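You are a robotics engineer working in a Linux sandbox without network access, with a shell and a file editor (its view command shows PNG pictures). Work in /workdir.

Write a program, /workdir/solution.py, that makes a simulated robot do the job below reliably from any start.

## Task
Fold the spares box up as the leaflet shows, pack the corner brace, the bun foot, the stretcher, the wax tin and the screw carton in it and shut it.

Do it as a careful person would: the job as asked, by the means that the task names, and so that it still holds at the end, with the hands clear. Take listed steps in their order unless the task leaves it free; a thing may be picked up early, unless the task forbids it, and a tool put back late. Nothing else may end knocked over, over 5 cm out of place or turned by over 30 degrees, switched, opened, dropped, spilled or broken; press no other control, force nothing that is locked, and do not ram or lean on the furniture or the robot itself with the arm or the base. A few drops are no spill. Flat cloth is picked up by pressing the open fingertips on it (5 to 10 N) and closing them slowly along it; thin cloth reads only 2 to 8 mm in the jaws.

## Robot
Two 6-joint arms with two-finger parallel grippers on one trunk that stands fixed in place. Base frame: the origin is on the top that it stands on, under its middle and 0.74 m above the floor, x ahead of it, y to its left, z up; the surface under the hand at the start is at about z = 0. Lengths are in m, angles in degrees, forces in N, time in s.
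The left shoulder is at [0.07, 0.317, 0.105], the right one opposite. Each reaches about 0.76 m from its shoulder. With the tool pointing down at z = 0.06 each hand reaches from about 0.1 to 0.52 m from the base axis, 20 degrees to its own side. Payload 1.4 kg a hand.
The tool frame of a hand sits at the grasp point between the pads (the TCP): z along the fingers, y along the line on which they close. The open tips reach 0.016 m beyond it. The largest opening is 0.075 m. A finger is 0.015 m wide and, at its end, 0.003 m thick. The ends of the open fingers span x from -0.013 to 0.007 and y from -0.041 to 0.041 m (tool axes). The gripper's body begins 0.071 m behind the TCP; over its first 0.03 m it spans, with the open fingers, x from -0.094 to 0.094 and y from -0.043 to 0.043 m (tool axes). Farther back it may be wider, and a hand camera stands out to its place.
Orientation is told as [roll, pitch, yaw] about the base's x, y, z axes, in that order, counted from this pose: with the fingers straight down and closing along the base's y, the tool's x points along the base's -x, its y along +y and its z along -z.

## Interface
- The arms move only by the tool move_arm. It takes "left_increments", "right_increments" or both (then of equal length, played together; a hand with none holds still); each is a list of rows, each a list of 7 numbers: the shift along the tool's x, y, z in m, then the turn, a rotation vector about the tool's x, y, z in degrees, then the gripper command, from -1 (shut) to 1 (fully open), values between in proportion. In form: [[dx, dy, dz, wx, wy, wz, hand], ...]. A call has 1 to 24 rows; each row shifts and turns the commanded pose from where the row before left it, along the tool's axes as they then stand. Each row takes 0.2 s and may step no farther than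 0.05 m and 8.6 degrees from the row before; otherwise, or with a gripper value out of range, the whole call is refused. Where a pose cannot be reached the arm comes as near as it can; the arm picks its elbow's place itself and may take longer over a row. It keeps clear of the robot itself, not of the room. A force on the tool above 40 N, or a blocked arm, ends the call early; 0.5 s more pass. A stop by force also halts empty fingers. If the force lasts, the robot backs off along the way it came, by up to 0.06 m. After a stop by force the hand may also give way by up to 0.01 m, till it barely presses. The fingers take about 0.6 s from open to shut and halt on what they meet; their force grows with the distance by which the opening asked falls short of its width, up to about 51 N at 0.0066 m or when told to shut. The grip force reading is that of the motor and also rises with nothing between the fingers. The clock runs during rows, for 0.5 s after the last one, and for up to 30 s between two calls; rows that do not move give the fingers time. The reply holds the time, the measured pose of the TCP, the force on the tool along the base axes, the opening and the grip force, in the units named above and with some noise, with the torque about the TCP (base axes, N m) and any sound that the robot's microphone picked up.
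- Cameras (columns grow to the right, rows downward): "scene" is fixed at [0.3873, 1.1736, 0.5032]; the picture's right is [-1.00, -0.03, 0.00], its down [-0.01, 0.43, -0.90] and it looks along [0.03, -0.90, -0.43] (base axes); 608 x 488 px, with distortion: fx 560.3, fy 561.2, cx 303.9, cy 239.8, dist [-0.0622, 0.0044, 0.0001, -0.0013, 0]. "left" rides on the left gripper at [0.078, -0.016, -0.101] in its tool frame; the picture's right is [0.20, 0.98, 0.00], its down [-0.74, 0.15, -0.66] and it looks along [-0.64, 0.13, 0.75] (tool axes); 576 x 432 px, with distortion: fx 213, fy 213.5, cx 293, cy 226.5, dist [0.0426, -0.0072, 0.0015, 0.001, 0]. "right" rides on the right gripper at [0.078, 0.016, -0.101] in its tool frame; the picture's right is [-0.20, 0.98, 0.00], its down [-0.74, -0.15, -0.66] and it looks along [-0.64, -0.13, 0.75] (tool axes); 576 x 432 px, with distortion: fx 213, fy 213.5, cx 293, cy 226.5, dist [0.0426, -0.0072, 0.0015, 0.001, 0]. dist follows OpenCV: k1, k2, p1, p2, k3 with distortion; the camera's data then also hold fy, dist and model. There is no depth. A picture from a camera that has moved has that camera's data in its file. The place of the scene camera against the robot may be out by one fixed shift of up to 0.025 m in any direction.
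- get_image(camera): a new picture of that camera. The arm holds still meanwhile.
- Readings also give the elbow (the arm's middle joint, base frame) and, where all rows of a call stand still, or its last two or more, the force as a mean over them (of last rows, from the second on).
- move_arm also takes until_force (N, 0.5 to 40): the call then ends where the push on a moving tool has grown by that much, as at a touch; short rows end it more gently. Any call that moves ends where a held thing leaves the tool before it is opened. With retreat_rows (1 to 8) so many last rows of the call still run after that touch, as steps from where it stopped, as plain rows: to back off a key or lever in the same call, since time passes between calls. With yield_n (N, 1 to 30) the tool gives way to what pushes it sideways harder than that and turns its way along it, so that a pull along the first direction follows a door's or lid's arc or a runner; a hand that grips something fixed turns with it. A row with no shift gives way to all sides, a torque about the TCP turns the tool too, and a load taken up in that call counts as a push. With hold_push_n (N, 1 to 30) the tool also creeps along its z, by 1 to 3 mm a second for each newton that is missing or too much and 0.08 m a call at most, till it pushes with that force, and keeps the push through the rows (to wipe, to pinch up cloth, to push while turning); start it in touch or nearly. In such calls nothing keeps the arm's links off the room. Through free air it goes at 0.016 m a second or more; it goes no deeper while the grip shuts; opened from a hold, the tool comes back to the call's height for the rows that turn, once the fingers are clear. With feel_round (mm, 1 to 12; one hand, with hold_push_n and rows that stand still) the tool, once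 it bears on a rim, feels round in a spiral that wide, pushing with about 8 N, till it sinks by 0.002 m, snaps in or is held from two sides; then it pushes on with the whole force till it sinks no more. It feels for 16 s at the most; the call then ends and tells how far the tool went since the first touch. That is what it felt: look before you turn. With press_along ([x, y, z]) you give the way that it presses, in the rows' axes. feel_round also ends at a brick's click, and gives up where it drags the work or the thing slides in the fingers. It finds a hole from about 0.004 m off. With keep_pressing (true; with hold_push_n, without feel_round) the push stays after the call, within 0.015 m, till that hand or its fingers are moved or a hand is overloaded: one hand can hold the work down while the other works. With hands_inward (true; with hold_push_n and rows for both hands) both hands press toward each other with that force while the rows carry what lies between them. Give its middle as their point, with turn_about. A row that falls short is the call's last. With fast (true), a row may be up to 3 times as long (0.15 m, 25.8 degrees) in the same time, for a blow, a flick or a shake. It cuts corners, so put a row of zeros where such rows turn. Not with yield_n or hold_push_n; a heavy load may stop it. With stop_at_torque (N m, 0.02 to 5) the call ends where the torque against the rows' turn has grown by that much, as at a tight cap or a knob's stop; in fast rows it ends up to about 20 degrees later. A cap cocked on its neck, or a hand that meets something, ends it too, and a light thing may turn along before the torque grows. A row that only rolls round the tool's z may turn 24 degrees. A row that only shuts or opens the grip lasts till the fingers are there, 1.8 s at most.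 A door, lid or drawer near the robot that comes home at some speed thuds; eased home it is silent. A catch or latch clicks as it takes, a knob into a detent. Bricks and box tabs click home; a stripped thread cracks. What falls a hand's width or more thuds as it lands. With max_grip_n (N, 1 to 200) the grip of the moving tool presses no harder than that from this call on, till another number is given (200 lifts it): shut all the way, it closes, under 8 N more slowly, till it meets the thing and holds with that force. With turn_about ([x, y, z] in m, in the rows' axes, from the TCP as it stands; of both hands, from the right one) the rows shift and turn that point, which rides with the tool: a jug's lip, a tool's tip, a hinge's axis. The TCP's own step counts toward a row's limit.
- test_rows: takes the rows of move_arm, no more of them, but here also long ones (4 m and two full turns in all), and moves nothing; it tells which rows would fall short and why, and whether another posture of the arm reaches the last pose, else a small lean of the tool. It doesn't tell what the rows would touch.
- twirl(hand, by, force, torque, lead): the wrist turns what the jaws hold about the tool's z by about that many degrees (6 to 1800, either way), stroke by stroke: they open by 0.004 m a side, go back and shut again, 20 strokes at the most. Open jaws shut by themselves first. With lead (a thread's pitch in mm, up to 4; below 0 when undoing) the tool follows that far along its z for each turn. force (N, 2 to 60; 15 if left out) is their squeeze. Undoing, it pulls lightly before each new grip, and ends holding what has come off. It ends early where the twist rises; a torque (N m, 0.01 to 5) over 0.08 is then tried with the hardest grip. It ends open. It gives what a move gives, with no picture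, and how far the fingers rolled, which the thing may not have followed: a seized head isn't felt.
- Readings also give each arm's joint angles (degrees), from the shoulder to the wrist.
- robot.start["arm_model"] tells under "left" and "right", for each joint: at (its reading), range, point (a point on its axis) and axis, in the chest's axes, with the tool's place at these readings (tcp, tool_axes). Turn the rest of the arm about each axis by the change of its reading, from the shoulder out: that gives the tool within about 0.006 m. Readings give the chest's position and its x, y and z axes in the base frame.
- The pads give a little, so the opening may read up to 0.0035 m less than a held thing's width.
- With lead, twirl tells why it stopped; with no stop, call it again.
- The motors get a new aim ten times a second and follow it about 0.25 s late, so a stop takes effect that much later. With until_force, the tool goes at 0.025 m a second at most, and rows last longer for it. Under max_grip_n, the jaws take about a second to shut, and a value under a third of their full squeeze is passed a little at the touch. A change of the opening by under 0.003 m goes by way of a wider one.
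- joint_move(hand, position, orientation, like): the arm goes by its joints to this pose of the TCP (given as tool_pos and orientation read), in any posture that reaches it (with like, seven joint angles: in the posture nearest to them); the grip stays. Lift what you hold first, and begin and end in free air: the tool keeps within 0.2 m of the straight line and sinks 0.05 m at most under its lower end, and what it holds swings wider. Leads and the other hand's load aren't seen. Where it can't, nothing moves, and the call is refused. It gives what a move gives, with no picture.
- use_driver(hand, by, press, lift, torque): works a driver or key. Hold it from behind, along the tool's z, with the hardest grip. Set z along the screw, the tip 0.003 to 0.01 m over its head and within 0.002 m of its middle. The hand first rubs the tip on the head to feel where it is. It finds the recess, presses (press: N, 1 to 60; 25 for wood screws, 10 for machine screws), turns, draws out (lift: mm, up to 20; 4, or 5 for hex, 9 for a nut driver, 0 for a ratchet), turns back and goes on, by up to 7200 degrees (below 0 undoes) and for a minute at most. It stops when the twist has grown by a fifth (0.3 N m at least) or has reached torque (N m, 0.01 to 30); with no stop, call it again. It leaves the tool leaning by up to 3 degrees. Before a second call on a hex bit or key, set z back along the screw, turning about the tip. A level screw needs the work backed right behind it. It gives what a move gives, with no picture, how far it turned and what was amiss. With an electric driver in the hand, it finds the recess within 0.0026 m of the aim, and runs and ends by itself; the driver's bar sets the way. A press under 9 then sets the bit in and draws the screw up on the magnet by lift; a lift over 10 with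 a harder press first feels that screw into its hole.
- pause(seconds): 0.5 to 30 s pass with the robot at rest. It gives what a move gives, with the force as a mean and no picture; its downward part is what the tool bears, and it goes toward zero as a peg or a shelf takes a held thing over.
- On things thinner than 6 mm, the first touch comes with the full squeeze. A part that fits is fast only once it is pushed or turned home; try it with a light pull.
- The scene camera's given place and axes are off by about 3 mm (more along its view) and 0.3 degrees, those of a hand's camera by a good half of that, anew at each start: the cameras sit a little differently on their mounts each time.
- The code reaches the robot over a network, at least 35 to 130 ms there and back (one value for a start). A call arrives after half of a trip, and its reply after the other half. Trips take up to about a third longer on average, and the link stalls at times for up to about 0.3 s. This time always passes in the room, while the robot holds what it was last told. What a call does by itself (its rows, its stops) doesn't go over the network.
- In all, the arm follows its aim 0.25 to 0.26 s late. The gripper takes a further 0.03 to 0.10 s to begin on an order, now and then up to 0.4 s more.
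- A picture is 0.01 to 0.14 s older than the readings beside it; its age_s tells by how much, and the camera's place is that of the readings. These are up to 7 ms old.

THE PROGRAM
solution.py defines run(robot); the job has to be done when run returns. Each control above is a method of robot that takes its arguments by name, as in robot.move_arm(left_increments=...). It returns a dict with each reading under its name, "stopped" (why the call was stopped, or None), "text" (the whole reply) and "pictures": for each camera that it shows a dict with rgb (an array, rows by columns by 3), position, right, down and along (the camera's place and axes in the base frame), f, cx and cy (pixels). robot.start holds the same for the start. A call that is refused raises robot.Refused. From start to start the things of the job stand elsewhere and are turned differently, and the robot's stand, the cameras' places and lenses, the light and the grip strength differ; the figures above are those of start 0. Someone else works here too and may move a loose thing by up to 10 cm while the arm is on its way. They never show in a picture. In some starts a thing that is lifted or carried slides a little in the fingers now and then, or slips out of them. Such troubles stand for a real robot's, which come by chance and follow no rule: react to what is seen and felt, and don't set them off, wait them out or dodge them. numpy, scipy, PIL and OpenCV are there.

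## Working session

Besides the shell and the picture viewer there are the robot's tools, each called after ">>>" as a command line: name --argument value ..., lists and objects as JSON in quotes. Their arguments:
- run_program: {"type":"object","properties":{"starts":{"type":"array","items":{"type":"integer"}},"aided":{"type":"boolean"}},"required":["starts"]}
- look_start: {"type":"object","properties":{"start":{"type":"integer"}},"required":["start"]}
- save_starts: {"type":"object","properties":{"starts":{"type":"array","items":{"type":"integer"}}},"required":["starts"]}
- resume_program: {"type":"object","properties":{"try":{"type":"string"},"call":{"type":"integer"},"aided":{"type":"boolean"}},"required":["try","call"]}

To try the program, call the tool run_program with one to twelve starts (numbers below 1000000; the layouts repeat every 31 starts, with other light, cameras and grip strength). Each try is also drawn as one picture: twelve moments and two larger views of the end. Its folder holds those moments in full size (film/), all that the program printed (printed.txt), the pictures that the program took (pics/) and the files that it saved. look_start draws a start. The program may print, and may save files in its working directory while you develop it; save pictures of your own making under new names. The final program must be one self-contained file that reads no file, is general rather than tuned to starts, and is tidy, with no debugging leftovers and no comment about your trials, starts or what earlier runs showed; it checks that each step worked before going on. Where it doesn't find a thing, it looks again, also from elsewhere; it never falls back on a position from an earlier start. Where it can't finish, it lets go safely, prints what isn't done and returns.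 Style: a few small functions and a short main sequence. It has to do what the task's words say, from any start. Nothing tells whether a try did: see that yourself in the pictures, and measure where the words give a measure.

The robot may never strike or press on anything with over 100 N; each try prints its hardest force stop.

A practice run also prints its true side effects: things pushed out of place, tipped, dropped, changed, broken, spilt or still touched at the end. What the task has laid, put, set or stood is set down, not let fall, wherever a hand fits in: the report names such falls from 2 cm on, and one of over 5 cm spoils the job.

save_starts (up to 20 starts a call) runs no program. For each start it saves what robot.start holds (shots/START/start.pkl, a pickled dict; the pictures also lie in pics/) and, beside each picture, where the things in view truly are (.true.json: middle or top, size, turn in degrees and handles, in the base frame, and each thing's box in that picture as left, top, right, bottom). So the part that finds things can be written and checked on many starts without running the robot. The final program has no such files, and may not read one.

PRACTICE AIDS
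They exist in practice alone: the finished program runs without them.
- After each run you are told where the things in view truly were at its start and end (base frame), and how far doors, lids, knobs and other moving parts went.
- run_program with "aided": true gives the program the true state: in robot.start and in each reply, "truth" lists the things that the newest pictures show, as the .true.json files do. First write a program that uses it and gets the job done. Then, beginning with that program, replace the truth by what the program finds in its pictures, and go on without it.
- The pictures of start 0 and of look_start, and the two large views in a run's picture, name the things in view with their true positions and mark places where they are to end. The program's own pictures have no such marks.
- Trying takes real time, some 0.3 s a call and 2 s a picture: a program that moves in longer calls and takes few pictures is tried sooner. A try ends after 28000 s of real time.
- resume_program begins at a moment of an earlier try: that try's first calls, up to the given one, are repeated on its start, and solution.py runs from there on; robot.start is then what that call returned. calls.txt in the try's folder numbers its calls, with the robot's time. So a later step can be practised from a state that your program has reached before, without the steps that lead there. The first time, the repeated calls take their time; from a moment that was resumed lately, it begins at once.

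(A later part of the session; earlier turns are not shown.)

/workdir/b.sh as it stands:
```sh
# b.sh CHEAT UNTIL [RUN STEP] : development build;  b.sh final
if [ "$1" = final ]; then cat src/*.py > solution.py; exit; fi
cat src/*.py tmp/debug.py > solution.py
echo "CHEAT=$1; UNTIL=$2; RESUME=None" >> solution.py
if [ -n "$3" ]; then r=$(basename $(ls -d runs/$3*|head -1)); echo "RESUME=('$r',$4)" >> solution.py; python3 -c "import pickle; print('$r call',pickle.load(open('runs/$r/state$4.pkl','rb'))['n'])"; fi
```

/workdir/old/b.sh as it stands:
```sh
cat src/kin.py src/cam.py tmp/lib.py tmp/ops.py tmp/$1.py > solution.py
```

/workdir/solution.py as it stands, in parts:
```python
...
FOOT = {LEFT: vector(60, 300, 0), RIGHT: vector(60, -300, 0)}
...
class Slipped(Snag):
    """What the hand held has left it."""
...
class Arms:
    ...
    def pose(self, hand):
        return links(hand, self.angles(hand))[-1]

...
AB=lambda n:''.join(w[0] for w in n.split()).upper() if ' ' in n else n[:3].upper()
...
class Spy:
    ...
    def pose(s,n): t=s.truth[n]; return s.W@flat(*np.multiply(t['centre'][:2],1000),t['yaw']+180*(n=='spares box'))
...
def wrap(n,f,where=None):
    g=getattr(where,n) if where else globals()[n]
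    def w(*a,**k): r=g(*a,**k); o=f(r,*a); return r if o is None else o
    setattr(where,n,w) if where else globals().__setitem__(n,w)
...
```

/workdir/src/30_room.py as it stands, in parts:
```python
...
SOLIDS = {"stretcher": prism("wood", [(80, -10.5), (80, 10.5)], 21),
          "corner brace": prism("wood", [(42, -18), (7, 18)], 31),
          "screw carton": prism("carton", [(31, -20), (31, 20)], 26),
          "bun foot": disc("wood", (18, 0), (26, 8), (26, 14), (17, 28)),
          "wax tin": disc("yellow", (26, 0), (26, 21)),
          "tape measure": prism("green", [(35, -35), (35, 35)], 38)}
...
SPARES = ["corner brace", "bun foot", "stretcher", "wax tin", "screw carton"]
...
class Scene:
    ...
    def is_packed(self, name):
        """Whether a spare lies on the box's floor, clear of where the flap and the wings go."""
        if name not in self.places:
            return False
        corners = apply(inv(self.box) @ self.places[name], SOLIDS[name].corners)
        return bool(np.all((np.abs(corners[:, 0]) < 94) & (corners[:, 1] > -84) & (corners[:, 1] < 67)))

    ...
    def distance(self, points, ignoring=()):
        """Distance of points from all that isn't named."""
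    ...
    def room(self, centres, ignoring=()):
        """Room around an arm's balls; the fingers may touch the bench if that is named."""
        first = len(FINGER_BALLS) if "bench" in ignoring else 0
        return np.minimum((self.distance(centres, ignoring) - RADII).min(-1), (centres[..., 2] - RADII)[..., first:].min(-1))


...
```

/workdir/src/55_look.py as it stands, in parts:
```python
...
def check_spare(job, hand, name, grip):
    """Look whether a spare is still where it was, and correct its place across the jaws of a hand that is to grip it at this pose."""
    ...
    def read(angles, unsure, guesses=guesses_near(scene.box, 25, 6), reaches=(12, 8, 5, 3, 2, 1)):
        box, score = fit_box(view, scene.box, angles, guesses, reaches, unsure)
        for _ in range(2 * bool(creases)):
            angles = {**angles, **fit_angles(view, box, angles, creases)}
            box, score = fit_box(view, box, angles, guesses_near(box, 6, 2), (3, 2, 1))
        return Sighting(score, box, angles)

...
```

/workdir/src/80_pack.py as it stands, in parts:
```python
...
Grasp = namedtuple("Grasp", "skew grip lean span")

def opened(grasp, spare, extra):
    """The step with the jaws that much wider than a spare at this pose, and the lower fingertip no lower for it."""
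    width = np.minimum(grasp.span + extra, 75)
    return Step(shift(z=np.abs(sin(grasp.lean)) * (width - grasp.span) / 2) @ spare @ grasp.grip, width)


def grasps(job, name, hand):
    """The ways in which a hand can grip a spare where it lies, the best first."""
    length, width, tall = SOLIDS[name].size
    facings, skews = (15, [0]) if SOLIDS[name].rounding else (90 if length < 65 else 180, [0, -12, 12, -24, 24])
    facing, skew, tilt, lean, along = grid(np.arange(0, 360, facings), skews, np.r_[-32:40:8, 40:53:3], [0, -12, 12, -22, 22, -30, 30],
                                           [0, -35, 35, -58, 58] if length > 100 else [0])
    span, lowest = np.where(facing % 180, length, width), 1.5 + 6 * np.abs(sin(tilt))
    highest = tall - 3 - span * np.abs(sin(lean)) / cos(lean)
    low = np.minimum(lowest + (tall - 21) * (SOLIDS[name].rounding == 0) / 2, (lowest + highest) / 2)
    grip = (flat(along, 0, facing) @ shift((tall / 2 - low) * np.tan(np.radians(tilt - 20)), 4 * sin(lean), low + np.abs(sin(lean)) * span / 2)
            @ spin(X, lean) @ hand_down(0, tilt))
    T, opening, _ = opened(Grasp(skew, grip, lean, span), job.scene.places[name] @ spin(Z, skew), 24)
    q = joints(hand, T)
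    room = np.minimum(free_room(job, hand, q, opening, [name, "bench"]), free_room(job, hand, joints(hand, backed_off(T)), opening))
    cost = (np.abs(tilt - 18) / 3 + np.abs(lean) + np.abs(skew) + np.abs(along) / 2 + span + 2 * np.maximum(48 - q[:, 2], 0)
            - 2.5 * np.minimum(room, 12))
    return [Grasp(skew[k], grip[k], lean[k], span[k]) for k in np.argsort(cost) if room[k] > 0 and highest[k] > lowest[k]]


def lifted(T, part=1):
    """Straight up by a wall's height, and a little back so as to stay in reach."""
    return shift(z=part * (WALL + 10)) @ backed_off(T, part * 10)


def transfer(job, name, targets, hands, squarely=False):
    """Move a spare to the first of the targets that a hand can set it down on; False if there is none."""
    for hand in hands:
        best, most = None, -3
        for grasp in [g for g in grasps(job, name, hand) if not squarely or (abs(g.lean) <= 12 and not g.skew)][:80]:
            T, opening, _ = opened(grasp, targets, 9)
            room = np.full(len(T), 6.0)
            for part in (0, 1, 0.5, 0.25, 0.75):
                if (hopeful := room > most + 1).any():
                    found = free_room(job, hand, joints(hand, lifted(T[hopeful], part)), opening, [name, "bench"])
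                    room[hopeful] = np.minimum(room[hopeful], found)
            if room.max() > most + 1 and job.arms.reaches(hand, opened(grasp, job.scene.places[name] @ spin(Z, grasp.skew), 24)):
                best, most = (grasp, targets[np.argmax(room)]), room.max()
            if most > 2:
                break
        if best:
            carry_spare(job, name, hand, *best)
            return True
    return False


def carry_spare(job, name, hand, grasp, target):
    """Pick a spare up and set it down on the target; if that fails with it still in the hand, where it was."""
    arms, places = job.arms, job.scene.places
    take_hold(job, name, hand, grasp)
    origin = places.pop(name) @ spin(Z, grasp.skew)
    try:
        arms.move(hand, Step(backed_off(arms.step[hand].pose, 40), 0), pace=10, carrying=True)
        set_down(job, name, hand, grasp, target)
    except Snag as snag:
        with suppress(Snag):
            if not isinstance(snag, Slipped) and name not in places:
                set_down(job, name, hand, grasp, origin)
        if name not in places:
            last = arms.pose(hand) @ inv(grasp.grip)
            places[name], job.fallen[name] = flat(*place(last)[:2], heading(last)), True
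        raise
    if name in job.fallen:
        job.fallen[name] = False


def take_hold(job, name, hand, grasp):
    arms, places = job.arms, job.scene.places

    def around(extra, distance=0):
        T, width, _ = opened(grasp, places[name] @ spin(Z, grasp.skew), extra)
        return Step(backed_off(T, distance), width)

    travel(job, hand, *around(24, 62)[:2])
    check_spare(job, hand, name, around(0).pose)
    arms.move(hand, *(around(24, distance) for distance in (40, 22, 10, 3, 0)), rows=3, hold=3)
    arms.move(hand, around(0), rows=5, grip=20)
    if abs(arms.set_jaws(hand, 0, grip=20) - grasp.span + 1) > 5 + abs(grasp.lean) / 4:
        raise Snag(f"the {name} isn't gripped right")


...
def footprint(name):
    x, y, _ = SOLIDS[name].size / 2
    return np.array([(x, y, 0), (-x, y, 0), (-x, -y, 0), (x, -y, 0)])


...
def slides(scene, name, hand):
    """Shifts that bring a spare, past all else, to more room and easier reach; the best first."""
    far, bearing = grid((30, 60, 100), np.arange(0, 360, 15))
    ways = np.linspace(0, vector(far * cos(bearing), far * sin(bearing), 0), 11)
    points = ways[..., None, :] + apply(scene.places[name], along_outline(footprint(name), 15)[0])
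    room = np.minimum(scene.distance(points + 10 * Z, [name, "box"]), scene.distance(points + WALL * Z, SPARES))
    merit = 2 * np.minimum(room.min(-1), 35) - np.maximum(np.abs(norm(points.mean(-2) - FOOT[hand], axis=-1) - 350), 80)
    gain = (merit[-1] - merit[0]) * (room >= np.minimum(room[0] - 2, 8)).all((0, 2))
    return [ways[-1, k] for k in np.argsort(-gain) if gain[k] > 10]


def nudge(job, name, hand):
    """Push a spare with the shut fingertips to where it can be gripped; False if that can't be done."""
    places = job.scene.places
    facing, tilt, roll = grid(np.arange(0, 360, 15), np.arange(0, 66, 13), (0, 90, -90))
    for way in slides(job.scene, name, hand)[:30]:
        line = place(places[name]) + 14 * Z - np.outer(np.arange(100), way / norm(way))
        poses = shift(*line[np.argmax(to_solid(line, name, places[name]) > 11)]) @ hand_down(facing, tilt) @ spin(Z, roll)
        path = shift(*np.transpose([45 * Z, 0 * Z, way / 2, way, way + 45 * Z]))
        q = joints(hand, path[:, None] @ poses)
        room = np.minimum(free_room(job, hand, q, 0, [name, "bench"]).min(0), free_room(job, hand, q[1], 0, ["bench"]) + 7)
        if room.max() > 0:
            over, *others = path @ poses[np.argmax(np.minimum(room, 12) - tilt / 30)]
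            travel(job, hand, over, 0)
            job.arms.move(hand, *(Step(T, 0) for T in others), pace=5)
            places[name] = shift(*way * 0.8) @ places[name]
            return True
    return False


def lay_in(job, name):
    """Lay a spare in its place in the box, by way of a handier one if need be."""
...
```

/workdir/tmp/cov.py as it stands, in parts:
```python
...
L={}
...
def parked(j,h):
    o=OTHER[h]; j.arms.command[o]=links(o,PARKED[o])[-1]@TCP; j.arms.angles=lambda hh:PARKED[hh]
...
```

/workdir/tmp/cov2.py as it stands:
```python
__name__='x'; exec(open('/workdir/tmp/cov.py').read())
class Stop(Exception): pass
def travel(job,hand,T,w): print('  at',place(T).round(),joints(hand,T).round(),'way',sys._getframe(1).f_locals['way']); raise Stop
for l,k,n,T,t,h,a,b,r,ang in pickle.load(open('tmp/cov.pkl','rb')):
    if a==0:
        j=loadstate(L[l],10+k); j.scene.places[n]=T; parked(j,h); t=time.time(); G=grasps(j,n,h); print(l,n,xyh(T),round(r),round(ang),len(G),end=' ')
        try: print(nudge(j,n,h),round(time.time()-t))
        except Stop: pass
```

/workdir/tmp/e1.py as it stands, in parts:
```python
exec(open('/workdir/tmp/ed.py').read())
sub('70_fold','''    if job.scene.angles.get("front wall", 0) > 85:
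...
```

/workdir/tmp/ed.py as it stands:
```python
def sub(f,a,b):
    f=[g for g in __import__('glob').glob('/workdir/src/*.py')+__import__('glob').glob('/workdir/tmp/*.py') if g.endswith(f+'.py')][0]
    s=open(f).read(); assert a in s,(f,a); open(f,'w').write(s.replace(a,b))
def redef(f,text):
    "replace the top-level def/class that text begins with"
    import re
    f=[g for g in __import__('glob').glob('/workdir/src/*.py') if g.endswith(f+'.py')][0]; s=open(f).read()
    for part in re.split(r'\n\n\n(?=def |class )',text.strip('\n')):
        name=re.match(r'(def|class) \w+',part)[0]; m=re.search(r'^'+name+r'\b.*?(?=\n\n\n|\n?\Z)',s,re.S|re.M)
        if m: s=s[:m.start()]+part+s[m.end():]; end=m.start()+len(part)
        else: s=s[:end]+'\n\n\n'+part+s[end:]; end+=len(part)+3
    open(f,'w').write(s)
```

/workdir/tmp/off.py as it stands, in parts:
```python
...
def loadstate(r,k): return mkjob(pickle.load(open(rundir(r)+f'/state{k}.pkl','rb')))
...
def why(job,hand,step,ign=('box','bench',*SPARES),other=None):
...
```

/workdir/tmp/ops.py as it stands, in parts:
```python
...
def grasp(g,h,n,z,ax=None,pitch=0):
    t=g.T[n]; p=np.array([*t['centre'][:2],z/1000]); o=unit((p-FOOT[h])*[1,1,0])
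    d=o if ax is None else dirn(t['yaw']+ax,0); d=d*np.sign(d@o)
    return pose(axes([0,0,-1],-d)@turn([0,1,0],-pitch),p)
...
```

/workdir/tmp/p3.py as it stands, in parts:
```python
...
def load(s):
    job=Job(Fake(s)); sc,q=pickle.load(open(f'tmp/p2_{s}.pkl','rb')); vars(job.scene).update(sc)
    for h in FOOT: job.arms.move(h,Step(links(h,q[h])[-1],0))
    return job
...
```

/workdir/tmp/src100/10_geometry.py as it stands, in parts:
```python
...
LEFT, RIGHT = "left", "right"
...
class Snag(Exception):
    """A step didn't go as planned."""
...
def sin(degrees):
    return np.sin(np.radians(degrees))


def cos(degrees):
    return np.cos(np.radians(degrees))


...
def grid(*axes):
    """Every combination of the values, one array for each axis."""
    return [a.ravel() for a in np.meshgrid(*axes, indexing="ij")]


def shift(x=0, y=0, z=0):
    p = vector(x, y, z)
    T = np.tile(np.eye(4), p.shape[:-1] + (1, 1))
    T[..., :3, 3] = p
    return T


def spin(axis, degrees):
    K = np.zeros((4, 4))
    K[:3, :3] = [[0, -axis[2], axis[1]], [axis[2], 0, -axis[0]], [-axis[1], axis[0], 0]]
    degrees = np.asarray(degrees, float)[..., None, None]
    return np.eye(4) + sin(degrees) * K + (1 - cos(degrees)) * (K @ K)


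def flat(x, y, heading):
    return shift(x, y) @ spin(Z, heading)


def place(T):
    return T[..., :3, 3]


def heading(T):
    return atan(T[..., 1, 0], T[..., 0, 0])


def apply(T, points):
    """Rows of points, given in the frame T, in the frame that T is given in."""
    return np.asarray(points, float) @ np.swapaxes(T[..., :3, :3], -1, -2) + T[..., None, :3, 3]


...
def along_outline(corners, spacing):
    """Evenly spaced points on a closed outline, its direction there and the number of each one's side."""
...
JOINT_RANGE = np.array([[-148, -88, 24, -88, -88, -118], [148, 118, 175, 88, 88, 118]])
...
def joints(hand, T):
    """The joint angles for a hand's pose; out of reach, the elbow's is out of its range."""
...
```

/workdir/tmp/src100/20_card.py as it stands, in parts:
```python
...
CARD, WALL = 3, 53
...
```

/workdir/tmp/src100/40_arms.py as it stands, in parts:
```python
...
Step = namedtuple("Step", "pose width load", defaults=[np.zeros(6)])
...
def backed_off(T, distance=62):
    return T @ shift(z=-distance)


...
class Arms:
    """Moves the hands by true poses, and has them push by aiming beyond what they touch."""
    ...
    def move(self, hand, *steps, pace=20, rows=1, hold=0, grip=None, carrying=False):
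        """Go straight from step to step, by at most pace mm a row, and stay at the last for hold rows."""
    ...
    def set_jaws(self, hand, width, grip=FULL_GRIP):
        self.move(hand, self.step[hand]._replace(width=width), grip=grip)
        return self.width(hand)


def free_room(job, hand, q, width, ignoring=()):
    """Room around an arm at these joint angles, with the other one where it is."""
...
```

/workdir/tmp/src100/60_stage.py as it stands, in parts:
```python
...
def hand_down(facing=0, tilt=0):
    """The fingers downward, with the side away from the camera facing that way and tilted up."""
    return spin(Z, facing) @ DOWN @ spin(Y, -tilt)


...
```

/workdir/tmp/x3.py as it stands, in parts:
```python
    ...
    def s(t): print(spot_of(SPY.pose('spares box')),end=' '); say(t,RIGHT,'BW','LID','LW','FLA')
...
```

```bash
cd /workdir; cat > tmp/cov3.py <<'E'
__name__='x'; exec(open('/workdir/tmp/cov.py').read())
rng=np.random.default_rng(0)
for l,k,n,T0,t,h,a,b,r,ang in pickle.load(open('tmp/cov.pkl','rb')):
    if a==0:
        j=loadstate(L[l],10+k); j.scene.places[n]=T0; parked(j,h); N=20000
        length,width,tall=SOLIDS[n].size; U=lambda a,b:rng.uniform(a,b,N)
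        facing=U(0,360) if SOLIDS[n].rounding else rng.integers(2,size=N)*180; skew=U(-50,50)*(SOLIDS[n].rounding==0); tilt=U(25,60); lean=U(-45,45); along=U(-1,1)*{'stretcher':74,'corner brace':14,'bun foot':6}[n]
        span=width; lowest=1.5+6*np.abs(sin(tilt)); highest=tall-3-span*np.abs(sin(lean))/cos(lean); f=U(0,1); low=lowest+f*(highest-lowest)
        grip = (flat(along, 0, facing) @ shift((tall / 2 - low) * np.tan(np.radians(tilt - 20)), 4 * sin(lean), low + np.abs(sin(lean)) * span / 2)@ spin(X, lean) @ hand_down(0, tilt))
        T, opening, _ = opened(Grasp(skew, grip, lean, span+0*lean), T0 @ spin(Z, skew), 24); q=joints(h,T)
        ok=(highest>lowest)&(q[:,2]>24); room=np.full(N,-99.)
        if ok.any(): room[ok]=np.minimum(free_room(j,h,q[ok],opening[ok],[n,'bench']),free_room(j,h,joints(h,backed_off(T[ok])),opening[ok]))
        c=np.argmin(np.abs(skew)+np.abs(lean)/2+np.abs(along)/2+1000*(room<0))
        print(l,n,round(r),round(ang),(room>0).sum(),round(room.max()),'skew tilt lean along f',np.array([skew[c],tilt[c],lean[c],along[c],f[c]*100]) if room.max()>0 else why(j,h,Step(T[room.argmax()],50),[n]))
E
python3 tmp/cov3.py
```

```text
4 stretcher 732 86 13 23 skew tilt lean along f [-34.  57. -27. -59.  66.]
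4 stretcher 737 83 12 19 skew tilt lean along f [-45.  57. -28. -26.  72.]
4 stretcher 714 -85 29 27 skew tilt lean along f [27. 49. 30. 63. 51.]
4 stretcher 730 -85 13 11 skew tilt lean along f [49. 52. 27. 27. 55.]
10 bun foot 650 8 13 3 skew tilt lean along f [-0. 54.  4. -2. 47.]
10 bun foot 643 10 0 -7 skew tilt lean along f tab:cam=-1 env:cam=3
13 corner brace 807 -26 0 -99 skew tilt lean along f j2=-1344
13 corner brace 767 -20 0 -99 skew tilt lean along f j2=-165
13 corner brace 736 -33 25 6 skew tilt lean along f [ 3. 54. 29. -7. 52.]
13 corner brace 782 -26 0 -99 skew tilt lean along f j2=-912 tab:arm0=-166
13 corner brace 754 -32 0 -99 skew tilt lean along f j2=-986 tab:arm0=-113
23 bun foot 681 69 2 1 skew tilt lean along f [ 0. 56. -8.  5. 47.]
23 bun foot 665 69 1 0 skew tilt lean along f [  0.  57. -13.   5.  85.]
23 bun foot 638 68 1 0 skew tilt lean along f [-0. 53. -7.  5. 87.]
26 stretcher 797 -6 1 8 skew tilt lean along f [ 33.  55. -28. -71.  69.]
30 stretcher 771 -32 0 -1 skew tilt lean along f tab:cam=-1
30 stretcher 790 -30 0 -99 skew tilt lean along f j2=-1469
30 stretcher 760 -30 10 8 skew tilt lean along f [11. 54. 16. 65. 92.]
30 stretcher 770 -38 2 6 skew tilt lean along f [ 47.  58. -26.  55.  50.]
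30 stretcher 792 -37 0 -99 skew tilt lean along f j2=-269
```

```bash
cd /workdir; cat > tmp/e.py <<'E'
exec(open('/workdir/tmp/ed.py').read())
redef('pack','''def opened(grasp, spare, extra):
    """The step with the jaws that much wider than a spare at this pose, and the lower fingertip no lower for it."""
    width = np.minimum(grasp.span + extra, 75)
    return Step(shift(z=np.abs(sin(grasp.lean)) * (width - grasp.span) / 2) @ spare @ grasp.grip, width)


def squared(grasp, spare):
    """The pose of a spare once the closing jaws have turned it square to them."""
    pivot = shift(*place(grasp.grip).T)
    return spare @ pivot @ spin(Z, grasp.skew) @ inv(pivot)


def around(grasp, spare):
    return opened(grasp, squared(grasp, spare), 24 + np.abs(grasp.skew) / 2)


def grasps(job, name, hand):
    """The ways in which a hand can grip a spare where it lies, the best first."""
    length, width, tall = SOLIDS[name].size
    facings, skews = (15, [0]) if SOLIDS[name].rounding else (90 if length < 65 else 180, np.arange(-36, 37, 12))
    facing, skew, tilt, lean, along = grid(np.arange(0, 360, facings), skews, np.r_[-32:40:8, 40:59:3], [0, -12, 12, -22, 22, -30, 30],
                                           [0, -35, 35, -58, 58] if length > 100 else [0])
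    span, lowest = np.where(facing % 180, length, width), 1.5 + 6 * np.abs(sin(tilt))
    highest = tall - 3 - span * np.abs(sin(lean)) / cos(lean)
    low = np.minimum(lowest + (tall - 21) * (SOLIDS[name].rounding == 0) / 2 + np.maximum(tilt - 50, 0), (lowest + highest) / 2)
    grip = (flat(along, 0, facing) @ shift((tall / 2 - low) * np.tan(np.radians(tilt - 20)), 4 * sin(lean), low + np.abs(sin(lean)) * span / 2)
            @ spin(X, lean) @ hand_down(0, tilt))
    T, opening, _ = around(Grasp(skew, grip, lean, span), job.scene.places[name])
    q = joints(hand, T)
    room = 12.0 * ((highest > lowest) & (q == np.clip(q, *JOINT_RANGE)).all(1))
    for each in (q, joints(hand, backed_off(T))):
        if (hopeful := room > 0).any():
            room[hopeful] = np.minimum(room[hopeful], free_room(job, hand, each[hopeful], opening[hopeful], [name, "bench"]))
    cost = (np.abs(tilt - 18) / 3 + np.abs(lean) + np.abs(skew) + np.abs(along) / 2 + span + 2 * np.maximum(48 - q[:, 2], 0) - 2.5 * room)
    return [Grasp(skew[k], grip[k], lean[k], span[k]) for k in np.argsort(cost) if room[k] > 0]''')
sub('pack','opened(grasp, job.scene.places[name] @ spin(Z, grasp.skew), 24)','around(grasp, job.scene.places[name])')
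sub('pack','origin = places.pop(name) @ spin(Z, grasp.skew)','origin = squared(grasp, places.pop(name))')
redef('pack','''def take_hold(job, name, hand, grasp):
    arms, places = job.arms, job.scene.places
    T, width, _ = around(grasp, places[name])
    travel(job, hand, backed_off(T), width)
    check_spare(job, hand, name, T)
    T = around(grasp, places[name]).pose
    arms.move(hand, *(Step(backed_off(T, distance), width) for distance in (40, 22, 10, 3, 0)), rows=3, hold=3)
    arms.move(hand, opened(grasp, squared(grasp, places[name]), 0), rows=5, grip=20)
    if abs(arms.set_jaws(hand, 0, grip=20) - grasp.span + 1) > 5 + abs(grasp.lean) / 4:
        raise Snag(f"the {name} isn't gripped right")''')
sub('pack','    cost = (np.abs(tilt - 18) / 3 + np.abs(lean) + np.abs(skew) + np.abs(along) / 2 + span + 2 * np.maximum(48 - q[:, 2], 0) - 2.5 * room)','    cost = np.abs(tilt - 18) / 3 + np.abs(lean) + np.abs(skew) + np.abs(along) / 2 + span + 2 * np.maximum(48 - q[:, 2], 0) - 2.5 * room')
sub('pack','''    far, bearing = grid((30, 60, 100), np.arange(0, 360, 15))
''','''    far, side, askew = grid((30, 60, 100), np.arange(0, 360, 45 if SOLIDS[name].rounding else 90), (0, -15, 15))
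    bearing = heading(scene.places[name]) + side + askew
''')
sub('pack','np.arange(0, 66, 13), (0, 90, -90)','np.r_[0:45:15, 45:70:5], (0, 90, -90)')
sub('pack','+ 14 * Z - np.outer','+ 15 * Z - np.outer')
E
python3 tmp/e.py; time OMP_NUM_THREADS=1 python3 tmp/cov.py | head -11; python3 tmp/cov2.py
```

```text
31 1331
corner brace 0 31 nosquare 0 none 0
corner brace 1 248 nosquare 15 none 5
bun foot 0 31 nosquare 0 none 0
bun foot 1 248 nosquare 5 none 5
stretcher 0 31 nosquare 4 none 0
stretcher 1 216 nosquare 51 none 12
wax tin 0 31 nosquare 0 none 0
wax tin 1 248 nosquare 0 none 0
screw carton 0 31 nosquare 0 none 0
screw carton 1 216 nosquare 2 none 0
4 stretcher [718. 622. 112.] 732 86 0   at [768. 554.  60.] [  17.   74.   33.   12.   26. -103.] way [-60.  80.   0.]
4 stretcher [709. 650. 112.] 737 83 0 False 2
4 stretcher [743. 508. 112.] 714 -85 0   at [763. 516.  60.] [ 17.  68.  42.  13. -15.  99.] way [-93. -37.   0.]
4 stretcher [757. 515. 112.] 730 -85 0   at [807. 447.  60.] [10. 78. 26. 13. -9. 95.] way [-60.  80.   0.]
10 bun foot [ 710.  283. -173.] 650 8 0 False 3
10 bun foot [ 702.  266. -173.] 643 10 0   at [671. 243.  60.] [  9.  56.  64.   9. -47. -59.] way [24. 18.  0.]
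13 corner brace [785. 656.  -0.] 807 -26 0 False 3
13 corner brace [783. 558.  -0.] 767 -20 0 False 2
13 corner brace [678. 699.  -0.] 736 -33 0   at [731. 685.  60.] [ 30.  78.  25.  14.  14. -96.] way [-97.  26.   0.]
13 corner brace [761. 646.  -0.] 782 -26 0 False 3
13 corner brace [700. 700.  -0.] 754 -32 0 False 3
23 bun foot [740. 260.  66.] 681 69 0 False 3
23 bun foot [724. 263.  66.] 665 69 0 False 3
23 bun foot [698. 272.  66.] 638 68 0   at [691. 234.  60.] [  8.  63.  42.  34. -41. -53.] way [ 5. 30.  0.]
23 stretcher [749. 595. 146.] 749 -57 0 False 3
24 stretcher [758. 566. 138.] 747 -63 0   at [803. 495.  60.] [ 15.  77.  28.  12.  14. -96.] way [-54.  84.   0.]
24 stretcher [807. 429. 138.] 758 -52 0 False 4
24 stretcher [776. 513. 138.] 747 -59 0 False 4
30 stretcher [807. 492. 163.] 771 -32 0 False 3
30 stretcher [830. 478. 163.] 790 -30 0 False 3
30 stretcher [779. 574. 163.] 770 -38 0 False 4
30 stretcher [806. 566. 163.] 792 -37 0 False 4
real	1m6.020s
user	2m3.410s
sys	0m1.774s
```

```bash
cd /workdir; cat > tmp/e.py <<'E'
exec(open('/workdir/tmp/ed.py').read())
redef('pack','''def around(grasp, spare):
    return opened(grasp, squared(grasp, spare), 24 + np.abs(grasp.skew) / 2)


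def sides(name):
    """The directions in which the sides of a spare run that fingers can bear on."""
    return np.arange(0, 360, 15 if SOLIDS[name].rounding else 90 if SOLIDS[name].size[0] < 65 else 180)''')
sub('pack','''    facings, skews = (15, [0]) if SOLIDS[name].rounding else (90 if length < 65 else 180, np.arange(-36, 37, 12))
    facing, skew, tilt, lean, along = grid(np.arange(0, 360, facings), skews, np.r_[-32:40:8, 40:59:3], [0, -12, 12, -22, 22, -30, 30],
                                           [0, -35, 35, -58, 58] if length > 100 else [0])''','''    facing, skew, tilt, lean, along = grid(sides(name), [0] if SOLIDS[name].rounding else np.arange(-36, 37, 12), np.r_[-32:40:8, 40:59:3],
                                           [0, -12, 12, -22, 22, -30, 30], [0, -35, 35, -58, 58] if length > 100 else [0])''')
sub('pack','''grid((30, 60, 100), np.arange(0, 360, 45 if SOLIDS[name].rounding else 90), (0, -15, 15))''','''grid((30, 60, 100), sides(name) + 90, [0] if SOLIDS[name].rounding else [0, -15, 15])''')
sub('pack','''    facing, tilt, roll = grid(np.arange(0, 360, 15), np.r_[0:45:15, 45:70:5], (0, 90, -90))
''','''    facing, tilt, roll, along = grid(np.arange(0, 360, 15), np.r_[0:45:15, 45:70:5], (0, 90, -90), [0, -62, 62] if name == "stretcher" else [0])
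    fingers = shift(*np.outer(places[name][:3, 0], along)) @ hand_down(facing, tilt) @ spin(Z, roll)
''')
sub('pack','''> 11)]) @ hand_down(facing, tilt) @ spin(Z, roll)''','''> 11)]) @ fingers''')
E
python3 tmp/e.py; python3 tmp/cov2.py | grep stretcher; cat > tmp/cov4.py <<'E'
__name__='x'; exec(open('/workdir/tmp/cov.py').read())
class Stop(Exception): pass
def travel(job,hand,T,w,**k): raise Stop(sys._getframe(1).f_code.co_name,sys._getframe(3).f_locals.get('squarely'))
def find_spare(j,n): return LEFT
Arms.reaches=lambda *a:True
rng=np.random.default_rng(0); import collections
for k,n in enumerate(SPARES):
    C=collections.Counter(); bad=[]; t0=time.time()
    while sum(C.values())<24:
        j=loadstate(L[int(rng.integers(31))],10+k); parked(j,LEFT)
        for _ in range(3000):
            x=(rng.uniform(-90,90),rng.uniform(-110,70),rng.uniform(0,360)); T=j.scene.box@shift(z=CARD)@flat(*x); c=apply(flat(*x),SOLIDS[n].corners)
            P=apply(T,SOLIDS[n].corners*(1,1,0) if SOLIDS[n].rounding else along_outline(footprint(n),8)[0])+8*Z
            if np.abs(c[:,0]).max()<99 and c[:,1].max()<76 and j.scene.distance(P,[n]).min()>-1: break
        j.scene.places[n]=T; j.fallen[n]=True; pk=j.scene.is_packed(n)
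        try: lay_in(j,n); r='left'
        except Stop as s: r=s.args
        except Snag: r='FAIL'; bad.append(np.round(x).astype(int).tolist())
        C[r]+=1
    print(n,dict(C),bad,round(time.time()-t0))
E
OMP_NUM_THREADS=1 python3 tmp/cov4.py
```

```text
4 stretcher [718. 622. 112.] 732 86 0 False 6
4 stretcher [709. 650. 112.] 737 83 0 False 7
4 stretcher [743. 508. 112.] 714 -85 0   at [763. 516.  60.] [ 17.  68.  42.  13. -15.  99.] way [-93. -37.   0.]
4 stretcher [757. 515. 112.] 730 -85 0 False 6
23 stretcher [749. 595. 146.] 749 -57 0   at [715. 645.  60.] [  28.   70.   33.   25.   14. -100.] way [-76. -65.   0.]
24 stretcher [758. 566. 138.] 747 -63 0   at [732. 620.  60.] [ 28.  70.  35.  19. -24. 106.] way [-84. -54.   0.]
24 stretcher [807. 429. 138.] 758 -52 0   at [781. 483.  60.] [ 14.  67.  42.  13. -12.  97.] way [-84. -54.   0.]
24 stretcher [776. 513. 138.] 747 -59 0   at [749. 567.  60.] [ 23.  73.  27.  26.   6. -94.] way [-84. -54.   0.]
30 stretcher [807. 492. 163.] 771 -32 0   at [760. 530.  60.] [ 23.  75.  31.  16. -34. 108.] way [-54. -84.   0.]
30 stretcher [830. 478. 163.] 790 -30 0   at [778. 517.  60.] [ 17.  74.  33.   9. -15.  97.] way [-30. -95.   0.]
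30 stretcher [779. 574. 163.] 770 -38 0   at [732. 612.  60.] [ 27.  70.  41.   4.   3. -91.] way [-54. -84.   0.]
30 stretcher [806. 566. 163.] 792 -37 0   at [748. 607.  60.] [22. 77. 27. 11. -6. 93.] way [  -4. -100.    0.]
corner brace {('take_hold', True): 22, ('take_hold', False): 2} [] 4
bun foot {('take_hold', True): 24} [] 4
stretcher {('take_hold', True): 24} [] 15
wax tin {('take_hold', True): 24} [] 3
screw carton {('take_hold', True): 23, ('take_hold', False): 1} [] 4
```

```bash
cd /workdir; cat > tmp/e.py <<'E'
exec(open('/workdir/tmp/ed.py').read())
sub('pack','''            places[name] = shift(*way * 0.8) @ places[name]
''','''            places[name], job.fallen[name] = shift(*way * 0.6) @ places[name], True
''')
E
python3 tmp/e.py; cat > tmp/x6.py <<'E'
TRIES=8
rng=np.random.default_rng(int.from_bytes(os.urandom(4),'big')); DROPS={}; CUR=[None]
wrap('take_hold',lambda r,j,n,h,g:CUR.__setitem__(0,n))
_send=Arms.send
def send(s,hand,aims,carrying,options):
    n=CUR[0]
    if carrying and sys._getframe(2).f_code.co_name=='travel' and not DROPS.get(n) and rng.random()<.55:
        DROPS[n]=1; k=max(1,int(len(aims)*rng.uniform(.35,.95))); rest=[(T,s.width(hand)+22) for T,w in aims[k:k+3]]
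        try: _send(s,hand,aims[:k]+rest,True,options)
        except Slipped: pass
        s.step[hand]=Step(s.pose(hand),0); s.move(hand,s.step[hand],hold=3); print(f'DROP {AB(n)}@{SPY.n}',place(inv(JOB.scene.box)@s.pose(hand)),end=' ')
        raise Slipped('x')
    return _send(s,hand,aims,carrying,options)
Arms.send=send
import sys
_lay=lay_in; NUD=[]
def lay_in(job,name):
    if name=='stretcher' and not NUD and norm(place(job.scene.places[name])-FOOT[LEFT])>640:
        NUD.append(1); h=find_spare(job,name); a=SPY.pose(name); nudge(job,name,h); find_spare(job,name); b=SPY.pose(name); print('NUDGED',place(b-a),round(heading(inv(a)@b)),end=' ')
    return _lay(job,name)
E
sh b.sh 0 None; cat tmp/x6.py >> solution.py; sed -i 's/^wrap(.stage.*//; s/^wrap(.carry_box.*//; s/; wrap(.fit_thing.,d_thing)/; wrap("recognise",lambda r,j,*a:d_thing(r,j.scene,*a))/' solution.py; python3 -c "import solution"
```

```text
(no output)
```

>>> run_program --starts '[4,24,30,23,22,26,3,5,7,16]' --aided true

```text
start 4: the program ran to its end; ended at 1594 s after 634 calls; force stops 0; side effects: spares wax was dropped, not set down; wax tin was let fall 24 cm into its place; picture: runs/102_start4/film.png
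truly, at the start (base frame, m): spares box middle [0.314, 0.357, 0.002], turned 153.0 degrees; corner brace middle [0.484, 0.572, 0.016], turned 66.0 degrees; spares box inside top [0.313, 0.356, 0.003], turned 153.0 degrees; bun foot middle [0.573, 0.471, 0.014], turned -175.0 degrees; stretcher middle [0.698, 0.553, 0.011], turned 112.0 degrees; wax tin middle [0.337, -0.237, 0.011], turned 63.0 degrees; screw carton middle [0.294, -0.137, 0.013], turned -58.0 degrees; spares box right front ear middle [0.25, 0.513, 0.002], turned to -0.0 degrees (shut 90.0, open 0.0); spares box right side middle [0.2, 0.415, 0.002], turned to 0.0 degrees (shut 90.0, open 0.0); spares box front wall middle [0.363, 0.456, 0.002], turned to -0.0 degrees (shut 90.0, open 0.0); spares box right back ear middle [0.151, 0.317, 0.002], turned to 0.0 degrees (shut 90.0, open 0.0); spares box wall top middle [0.376, 0.481, 0.002], turned to -0.0 degrees (shut 90.0, open 0.0); tape measure middle [0.198, -0.071, 0.019], turned -49.0 degrees; spares box inner wall middle [0.389, 0.507, 0.002], turned to -0.0 degrees (shut 90.0, open 0.0); spares box back wall middle [0.265, 0.259, 0.002], turned to -0.0 degrees (shut 90.0, open 0.0); spares box right lid wing middle [0.112, 0.215, 0.002], turned to 0.0 degrees (shut 90.0, open 0.0)
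truly, at the end (base frame, m): spares box middle [0.361, 0.249, 0.002], turned 130.0 degrees; corner brace middle [0.411, 0.245, 0.019], turned -51.0 degrees; spares box inside top [0.359, 0.248, 0.003], turned 130.0 degrees; bun foot middle [0.385, 0.192, 0.017], turned 126.0 degrees; stretcher middle [0.313, 0.209, 0.014], turned -50.0 degrees; wax tin middle [0.499, 0.212, 0.026], turned 64.0 degrees; screw carton middle [0.294, -0.137, 0.013], turned -58.0 degrees; spares box right back ear middle [0.252, 0.254, 0.027], turned to 90.9 degrees (shut 90.0, open 0.0); spares box back wall middle [0.276, 0.179, 0.002], turned to -0.0 degrees (shut 90.0, open 0.0); spares box right lid wing middle [0.119, 0.2, 0.002], turned to 0.2 degrees (shut 90.0, open 0.0); spares box lid middle [0.195, 0.113, 0.002], turned to 0.0 degrees (shut 90.0, open 0.0); spares box right side middle [0.296, 0.328, 0.027], turned to 89.2 degrees (shut 90.0, open 0.0); spares box left back ear middle [0.345, 0.141, 0.027], turned to 90.0 degrees (shut 90.0, open 0.0); spares box lid flap middle [0.118, 0.049, 0.002], turned to 0.2 degrees (shut 90.0, open 0.0); spares box wall top middle [0.423, 0.301, 0.053], turned to 88.5 degrees (shut 90.0, open 0.0); spares box left side middle [0.425, 0.171, 0.027], turned to 89.3 degrees (shut 90.0, open 0.0)
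truly, parts that move: spares box right front ear turns from 90 (shut) to 0 (open) degrees: -0 at the start, -8.7 to 136.7 on the way, 89.6 at the end; spares box right side turns from 90 (shut) to 0 (open) degrees: 0 at the start, 0 to 138.8 on the way, 89.2 at the end; spares box front wall turns from 90 (shut) to 0 (open) degrees: -0 at the start, -0.5 to 91.6 on the way, 89.4 at the end; spares box right back ear turns from 90 (shut) to 0 (open) degrees: 0 at the start, -8.7 to 165.8 on the way, 90.9 at the end; spares box wall top turns from 90 (shut) to 0 (open) degrees: -0 at the start, -2.1 to 90.1 on the way, 88.5 at the end; spares box inner wall turns from 90 (shut) to 0 (open) degrees: -0 at the start, -0.1 to 124.4 on the way, 90.7 at the end; spares box back wall turns from 90 (shut) to 0 (open) degrees: -0 at the start, -1.6 to 1.2 on the way, -0 at the end; spares box right lid wing turns from 90 (shut) to 0 (open) degrees: 0 at the start, 0 to 0.2 on the way, 0.2 at the end
79 s0.86 t180> |11@323 pick BF:l s0 l0 w50 |12@342 nudge@347 True [wood21 0.80] [wood21 0.80] [wood21 0.83] NUDGED [-80. -30.   0.] 2 [wood21 0.84] pick STR:l s0 l-30 w19 pick STR:l s0 l0 w19 <corner brace 387 err[-0.  0.] 179 s0.83 t180> |13@391 pick WT:r s0 l0 w50 !404 ['heard: thud']
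DROP WT@405 [136. -30. 241.] Trying again: x.
<wax tin 413 err[-52.  -1.] 0 s0.41 t87> [metal21 0.41] <wax tin 413 err[-757.  268.] 0 s0.50 t87> [yellow21 0.50] <wax tin 417 err[-406.  134.] 0 s0.37 t87> [yellow21 0.37] [yellow21 0.10] [yellow21 0.10] [yellow21 0.10] [yellow21 0.10] [yellow21 0.10] [yellow21 0.10] [yellow21 0.10] [yellow21 0.10] Trying again: the wax tin is nowhere to be seen.
<wax tin 440 err[-52.  -1.] 0 s0.40 t87> [metal21 0.40] <wax tin 440 err[-759.  266.] 0 s0.57 t87> [yellow21 0.57] [yellow21 0.29] <wax tin 446 err[-760.  123.] 0 s0.31 t87> [yellow21 0.31] [yellow21 0.25] <wax tin 453 err[-99. 277.] 0 s0.37 t87> [metal21 0.37] [yellow21 0.10] [yellow21 0.10] [yellow21 0.10] [yellow21 0.10] [yellow21 0.10] [yellow21 0.10] [yellow21 0.19] Trying again: the wax tin is nowhere to be seen.
[yellow21 0.30] <wax tin 479 err[-759.  121.] 0 s0.33 t87> [yellow21 0.33] [yellow21 0.27] [yellow21 0.10] [yellow21 0.10] [yellow21 0.10] [yellow21 0.10] [yellow21 0.10] [yellow21 0.10] [yellow21 0.10] [yellow21 0.10] Trying again: the wax tin is nowhere to be seen.
<wax tin 513 err[-748.  198.] 0 s0.31 t87> [yellow21 0.31] <wax tin 513 err[-759.  121.] 0 s0.34 t87> [yellow21 0.34] [yellow21 0.23] [yellow21 0.10] [yellow21 0.10] [yellow21 0.22] [yellow21 0.10] [yellow21 0.10] [yellow21 0.10] [yellow21 0.10] [yellow21 0.10] Trying again: the wax tin is nowhere to be seen.
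<wax tin 546 err[-747.  198.] 0 s0.31 t87> [yellow21 0.31] [yellow21 0.21] [yellow21 0.24] [yellow21 0.10] [yellow21 0.10] [yellow21 0.10] [yellow21 0.10] [yellow21 0.10] [yellow21 0.10] [yellow21 0.10] [yellow21 0.10] Trying again: the wax tin is nowhere to be seen.
<wax tin 579 err[-747.  199.] 0 s0.30 t87> [yellow21 0.30] [yellow21 0.20] [yellow21 0.23] [yellow21 0.10] [yellow21 0.10] [yellow21 0.10] [yellow21 0.10] [yellow21 0.10] [yellow21 0.10] [yellow21 0.10] [yellow21 0.10] Trying again: the wax tin is nowhere to be seen.
<wax tin 612 err[-747.  198.] 0 s0.31 t87> [yellow21 0.31] [yellow21 0.20] [yellow21 0.23] [yellow21 0.10] [yellow21 0.10] [yellow21 0.10] [yellow21 0.10] [yellow21 0.10] [yellow21 0.10] [yellow21 0.10] [yellow21 0.10] FAILED pack the wax tin the wax tin is nowhere to be seen

start 24: the program ran to its end; ended at 1379 s after 569 calls; force stops 0; side effects: spares brace was dropped, not set down; corner brace was let fall 8 cm into its place; picture: runs/102_start24/film.png
truly, at the start (base frame, m): spares box middle [0.325, 0.311, 0.002], turned 119.0 degrees; corner brace middle [0.514, 0.538, 0.016], turned 73.0 degrees; spares box inside top [0.324, 0.311, 0.003], turned 119.0 degrees; bun foot middle [0.619, 0.445, 0.014], turned 87.0 degrees; stretcher middle [0.74, 0.476, 0.011], turned -43.0 degrees; wax tin middle [0.236, -0.263, 0.011], turned -138.0 degrees; screw carton middle [0.301, -0.127, 0.013], turned -149.0 degrees; spares box right side middle [0.264, 0.423, 0.002], turned to 0.0 degrees (shut 90.0, open 0.0); spares box right front ear middle [0.36, 0.476, 0.002], turned to -0.0 degrees (shut 90.0, open 0.0); tape measure middle [0.198, -0.071, 0.019], turned -49.0 degrees; spares box right back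 ear middle [0.168, 0.37, 0.002], turned to 0.0 degrees (shut 90.0, open 0.0); spares box right lid wing middle [0.078, 0.308, 0.002], turned to 0.0 degrees (shut 90.0, open 0.0); spares box front wall middle [0.421, 0.365, 0.002], turned to -0.0 degrees (shut 90.0, open 0.0); spares box wall top middle [0.446, 0.379, 0.002], turned to -0.0 degrees (shut 90.0, open 0.0); spares box inner wall middle [0.471, 0.392, 0.002], turned to -0.0 degrees (shut 90.0, open 0.0); spares box back wall middle [0.229, 0.258, 0.002], turned to -0.0 degrees (shut 90.0, open 0.0)
truly, at the end (base frame, m): spares box right lid wing middle [0.311, 0.354, 0.029], turned to 92.2 degrees (shut 90.0, open 0.0); spares box right side middle [0.308, 0.359, 0.027], turned to 89.6 degrees (shut 90.0, open 0.0); spares box right back ear middle [0.285, 0.277, 0.027], turned to 91.2 degrees (shut 90.0, open 0.0); spares box lid middle [0.388, 0.296, 0.049], turned to 92.2 degrees (shut 90.0, open 0.0); spares box back wall middle [0.342, 0.231, 0.027], turned to 90.5 degrees (shut 90.0, open 0.0); spares box wall top middle [0.438, 0.366, 0.053], turned to 82.9 degrees (shut 90.0, open 0.0); spares box inner wall middle [0.436, 0.363, 0.028], turned to 96.3 degrees (shut 90.0, open 0.0); spares box front wall middle [0.44, 0.368, 0.027], turned to 89.5 degrees (shut 90.0, open 0.0); spares box left lid wing middle [0.469, 0.241, 0.029], turned to 87.9 degrees (shut 90.0, open 0.0); spares box left side middle [0.474, 0.241, 0.027], turned to 89.5 degrees (shut 90.0, open 0.0); tape measure middle [0.198, -0.071, 0.019], turned -49.0 degrees; leaflet middle [0.578, 0.119, 0.133], turned -127.0 degrees
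truly, parts that move: spares box right side turns from 90 (shut) to 0 (open) degrees: 0 at the start, 0 to 141.7 on the way, 89.6 at the end; spares box right front ear turns from 90 (shut) to 0 (open) degrees: -0 at the start, -14.8 to 136.1 on the way, 89.6 at the end; spares box right back ear turns from 90 (shut) to 0 (open) degrees: 0 at the start, -14.8 to 166.9 on the way, 91.2 at the end; spares box right lid wing turns from 90 (shut) to 0 (open) degrees: 0 at the start, 0 to 161.5 on the way, 92.2 at the end; spares box front wall turns from 90 (shut) to 0 (open) degrees: -0 at the start, -0.3 to 90.8 on the way, 89.5 at the end; spares box wall top turns from 90 (shut) to 0 (open) degrees: -0 at the start, -1.5 to 88.6 on the way, 82.9 at the end; spares box inner wall turns from 90 (shut) to 0 (open) degrees: -0 at the start, -0.1 to 122.2 on the way, 96.3 at the end; spares box back wall turns from 90 (shut) to 0 (open) degrees: -0 at the start, -3.6 to 90.5 on the way, 90.5 at the end
|0@0 <wax tin 61 err[ 479. -450.] 0 s0.30 t0> <wax tin 65 err[-0.  2.] 0 s0.46 t0> |1@69 LS=83 |2@101 |3@110 RS=82 |4@144 LFE=79 |5@160 RFE=78 |6@171 LBE=89 |7@197 RBE=92 |8@208 IW=48 |9@235 !265 ['heard: click, click']
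FW=89 |10@270 pick CB:l s0 l0 w36 DROP CB@283 [33. 42. 84.] Trying again: x.
<corner brace 291 err[-0. -2.] 180 s1.00 t180> [wood31 1.00] <corner brace 291 err[-0. -2.] 179 s1.00 t180> [wood31 1.00] <corner brace 293 err[-0. -1.] -180 s0.96 t180> [wood31 0.96] pick CB:l s0 l12 w36 <corner brace 309 err[ 1. -1.] -180 s0.87 t180> <corner brace 311 err[-0. -0.] 180 s0.88 t180> |11@311 pick BF:l s0 l0 w50 |12@329 nudge@335 True [wood21 0.82] NUDGED [-58. -36.   0.] 20 [wood21 0.80] pick STR:l s0 l12 w18 <corner brace 359 err[-1. -0.] 179 s0.86 t180> |13@363 Trying again: the wax tin has moved.
pick WT:r s0 l-12 w51 |14@403 pick SC:r s0 l12 w42 |15@426 |16@436 LW=63 |17@461 RW=92 |18@491 FLA=83 Trying again: the flap stands at only 83 degrees.
FLA=99 |19@536 |20@545 BW=89 LID=89/92.2 DONE 569 1378.5 cpu114

start 30: the program ran to its end; ended at 1524 s after 632 calls; force stops 1, the hardest at 40 N; side effects: none; picture: runs/102_start30/film.png
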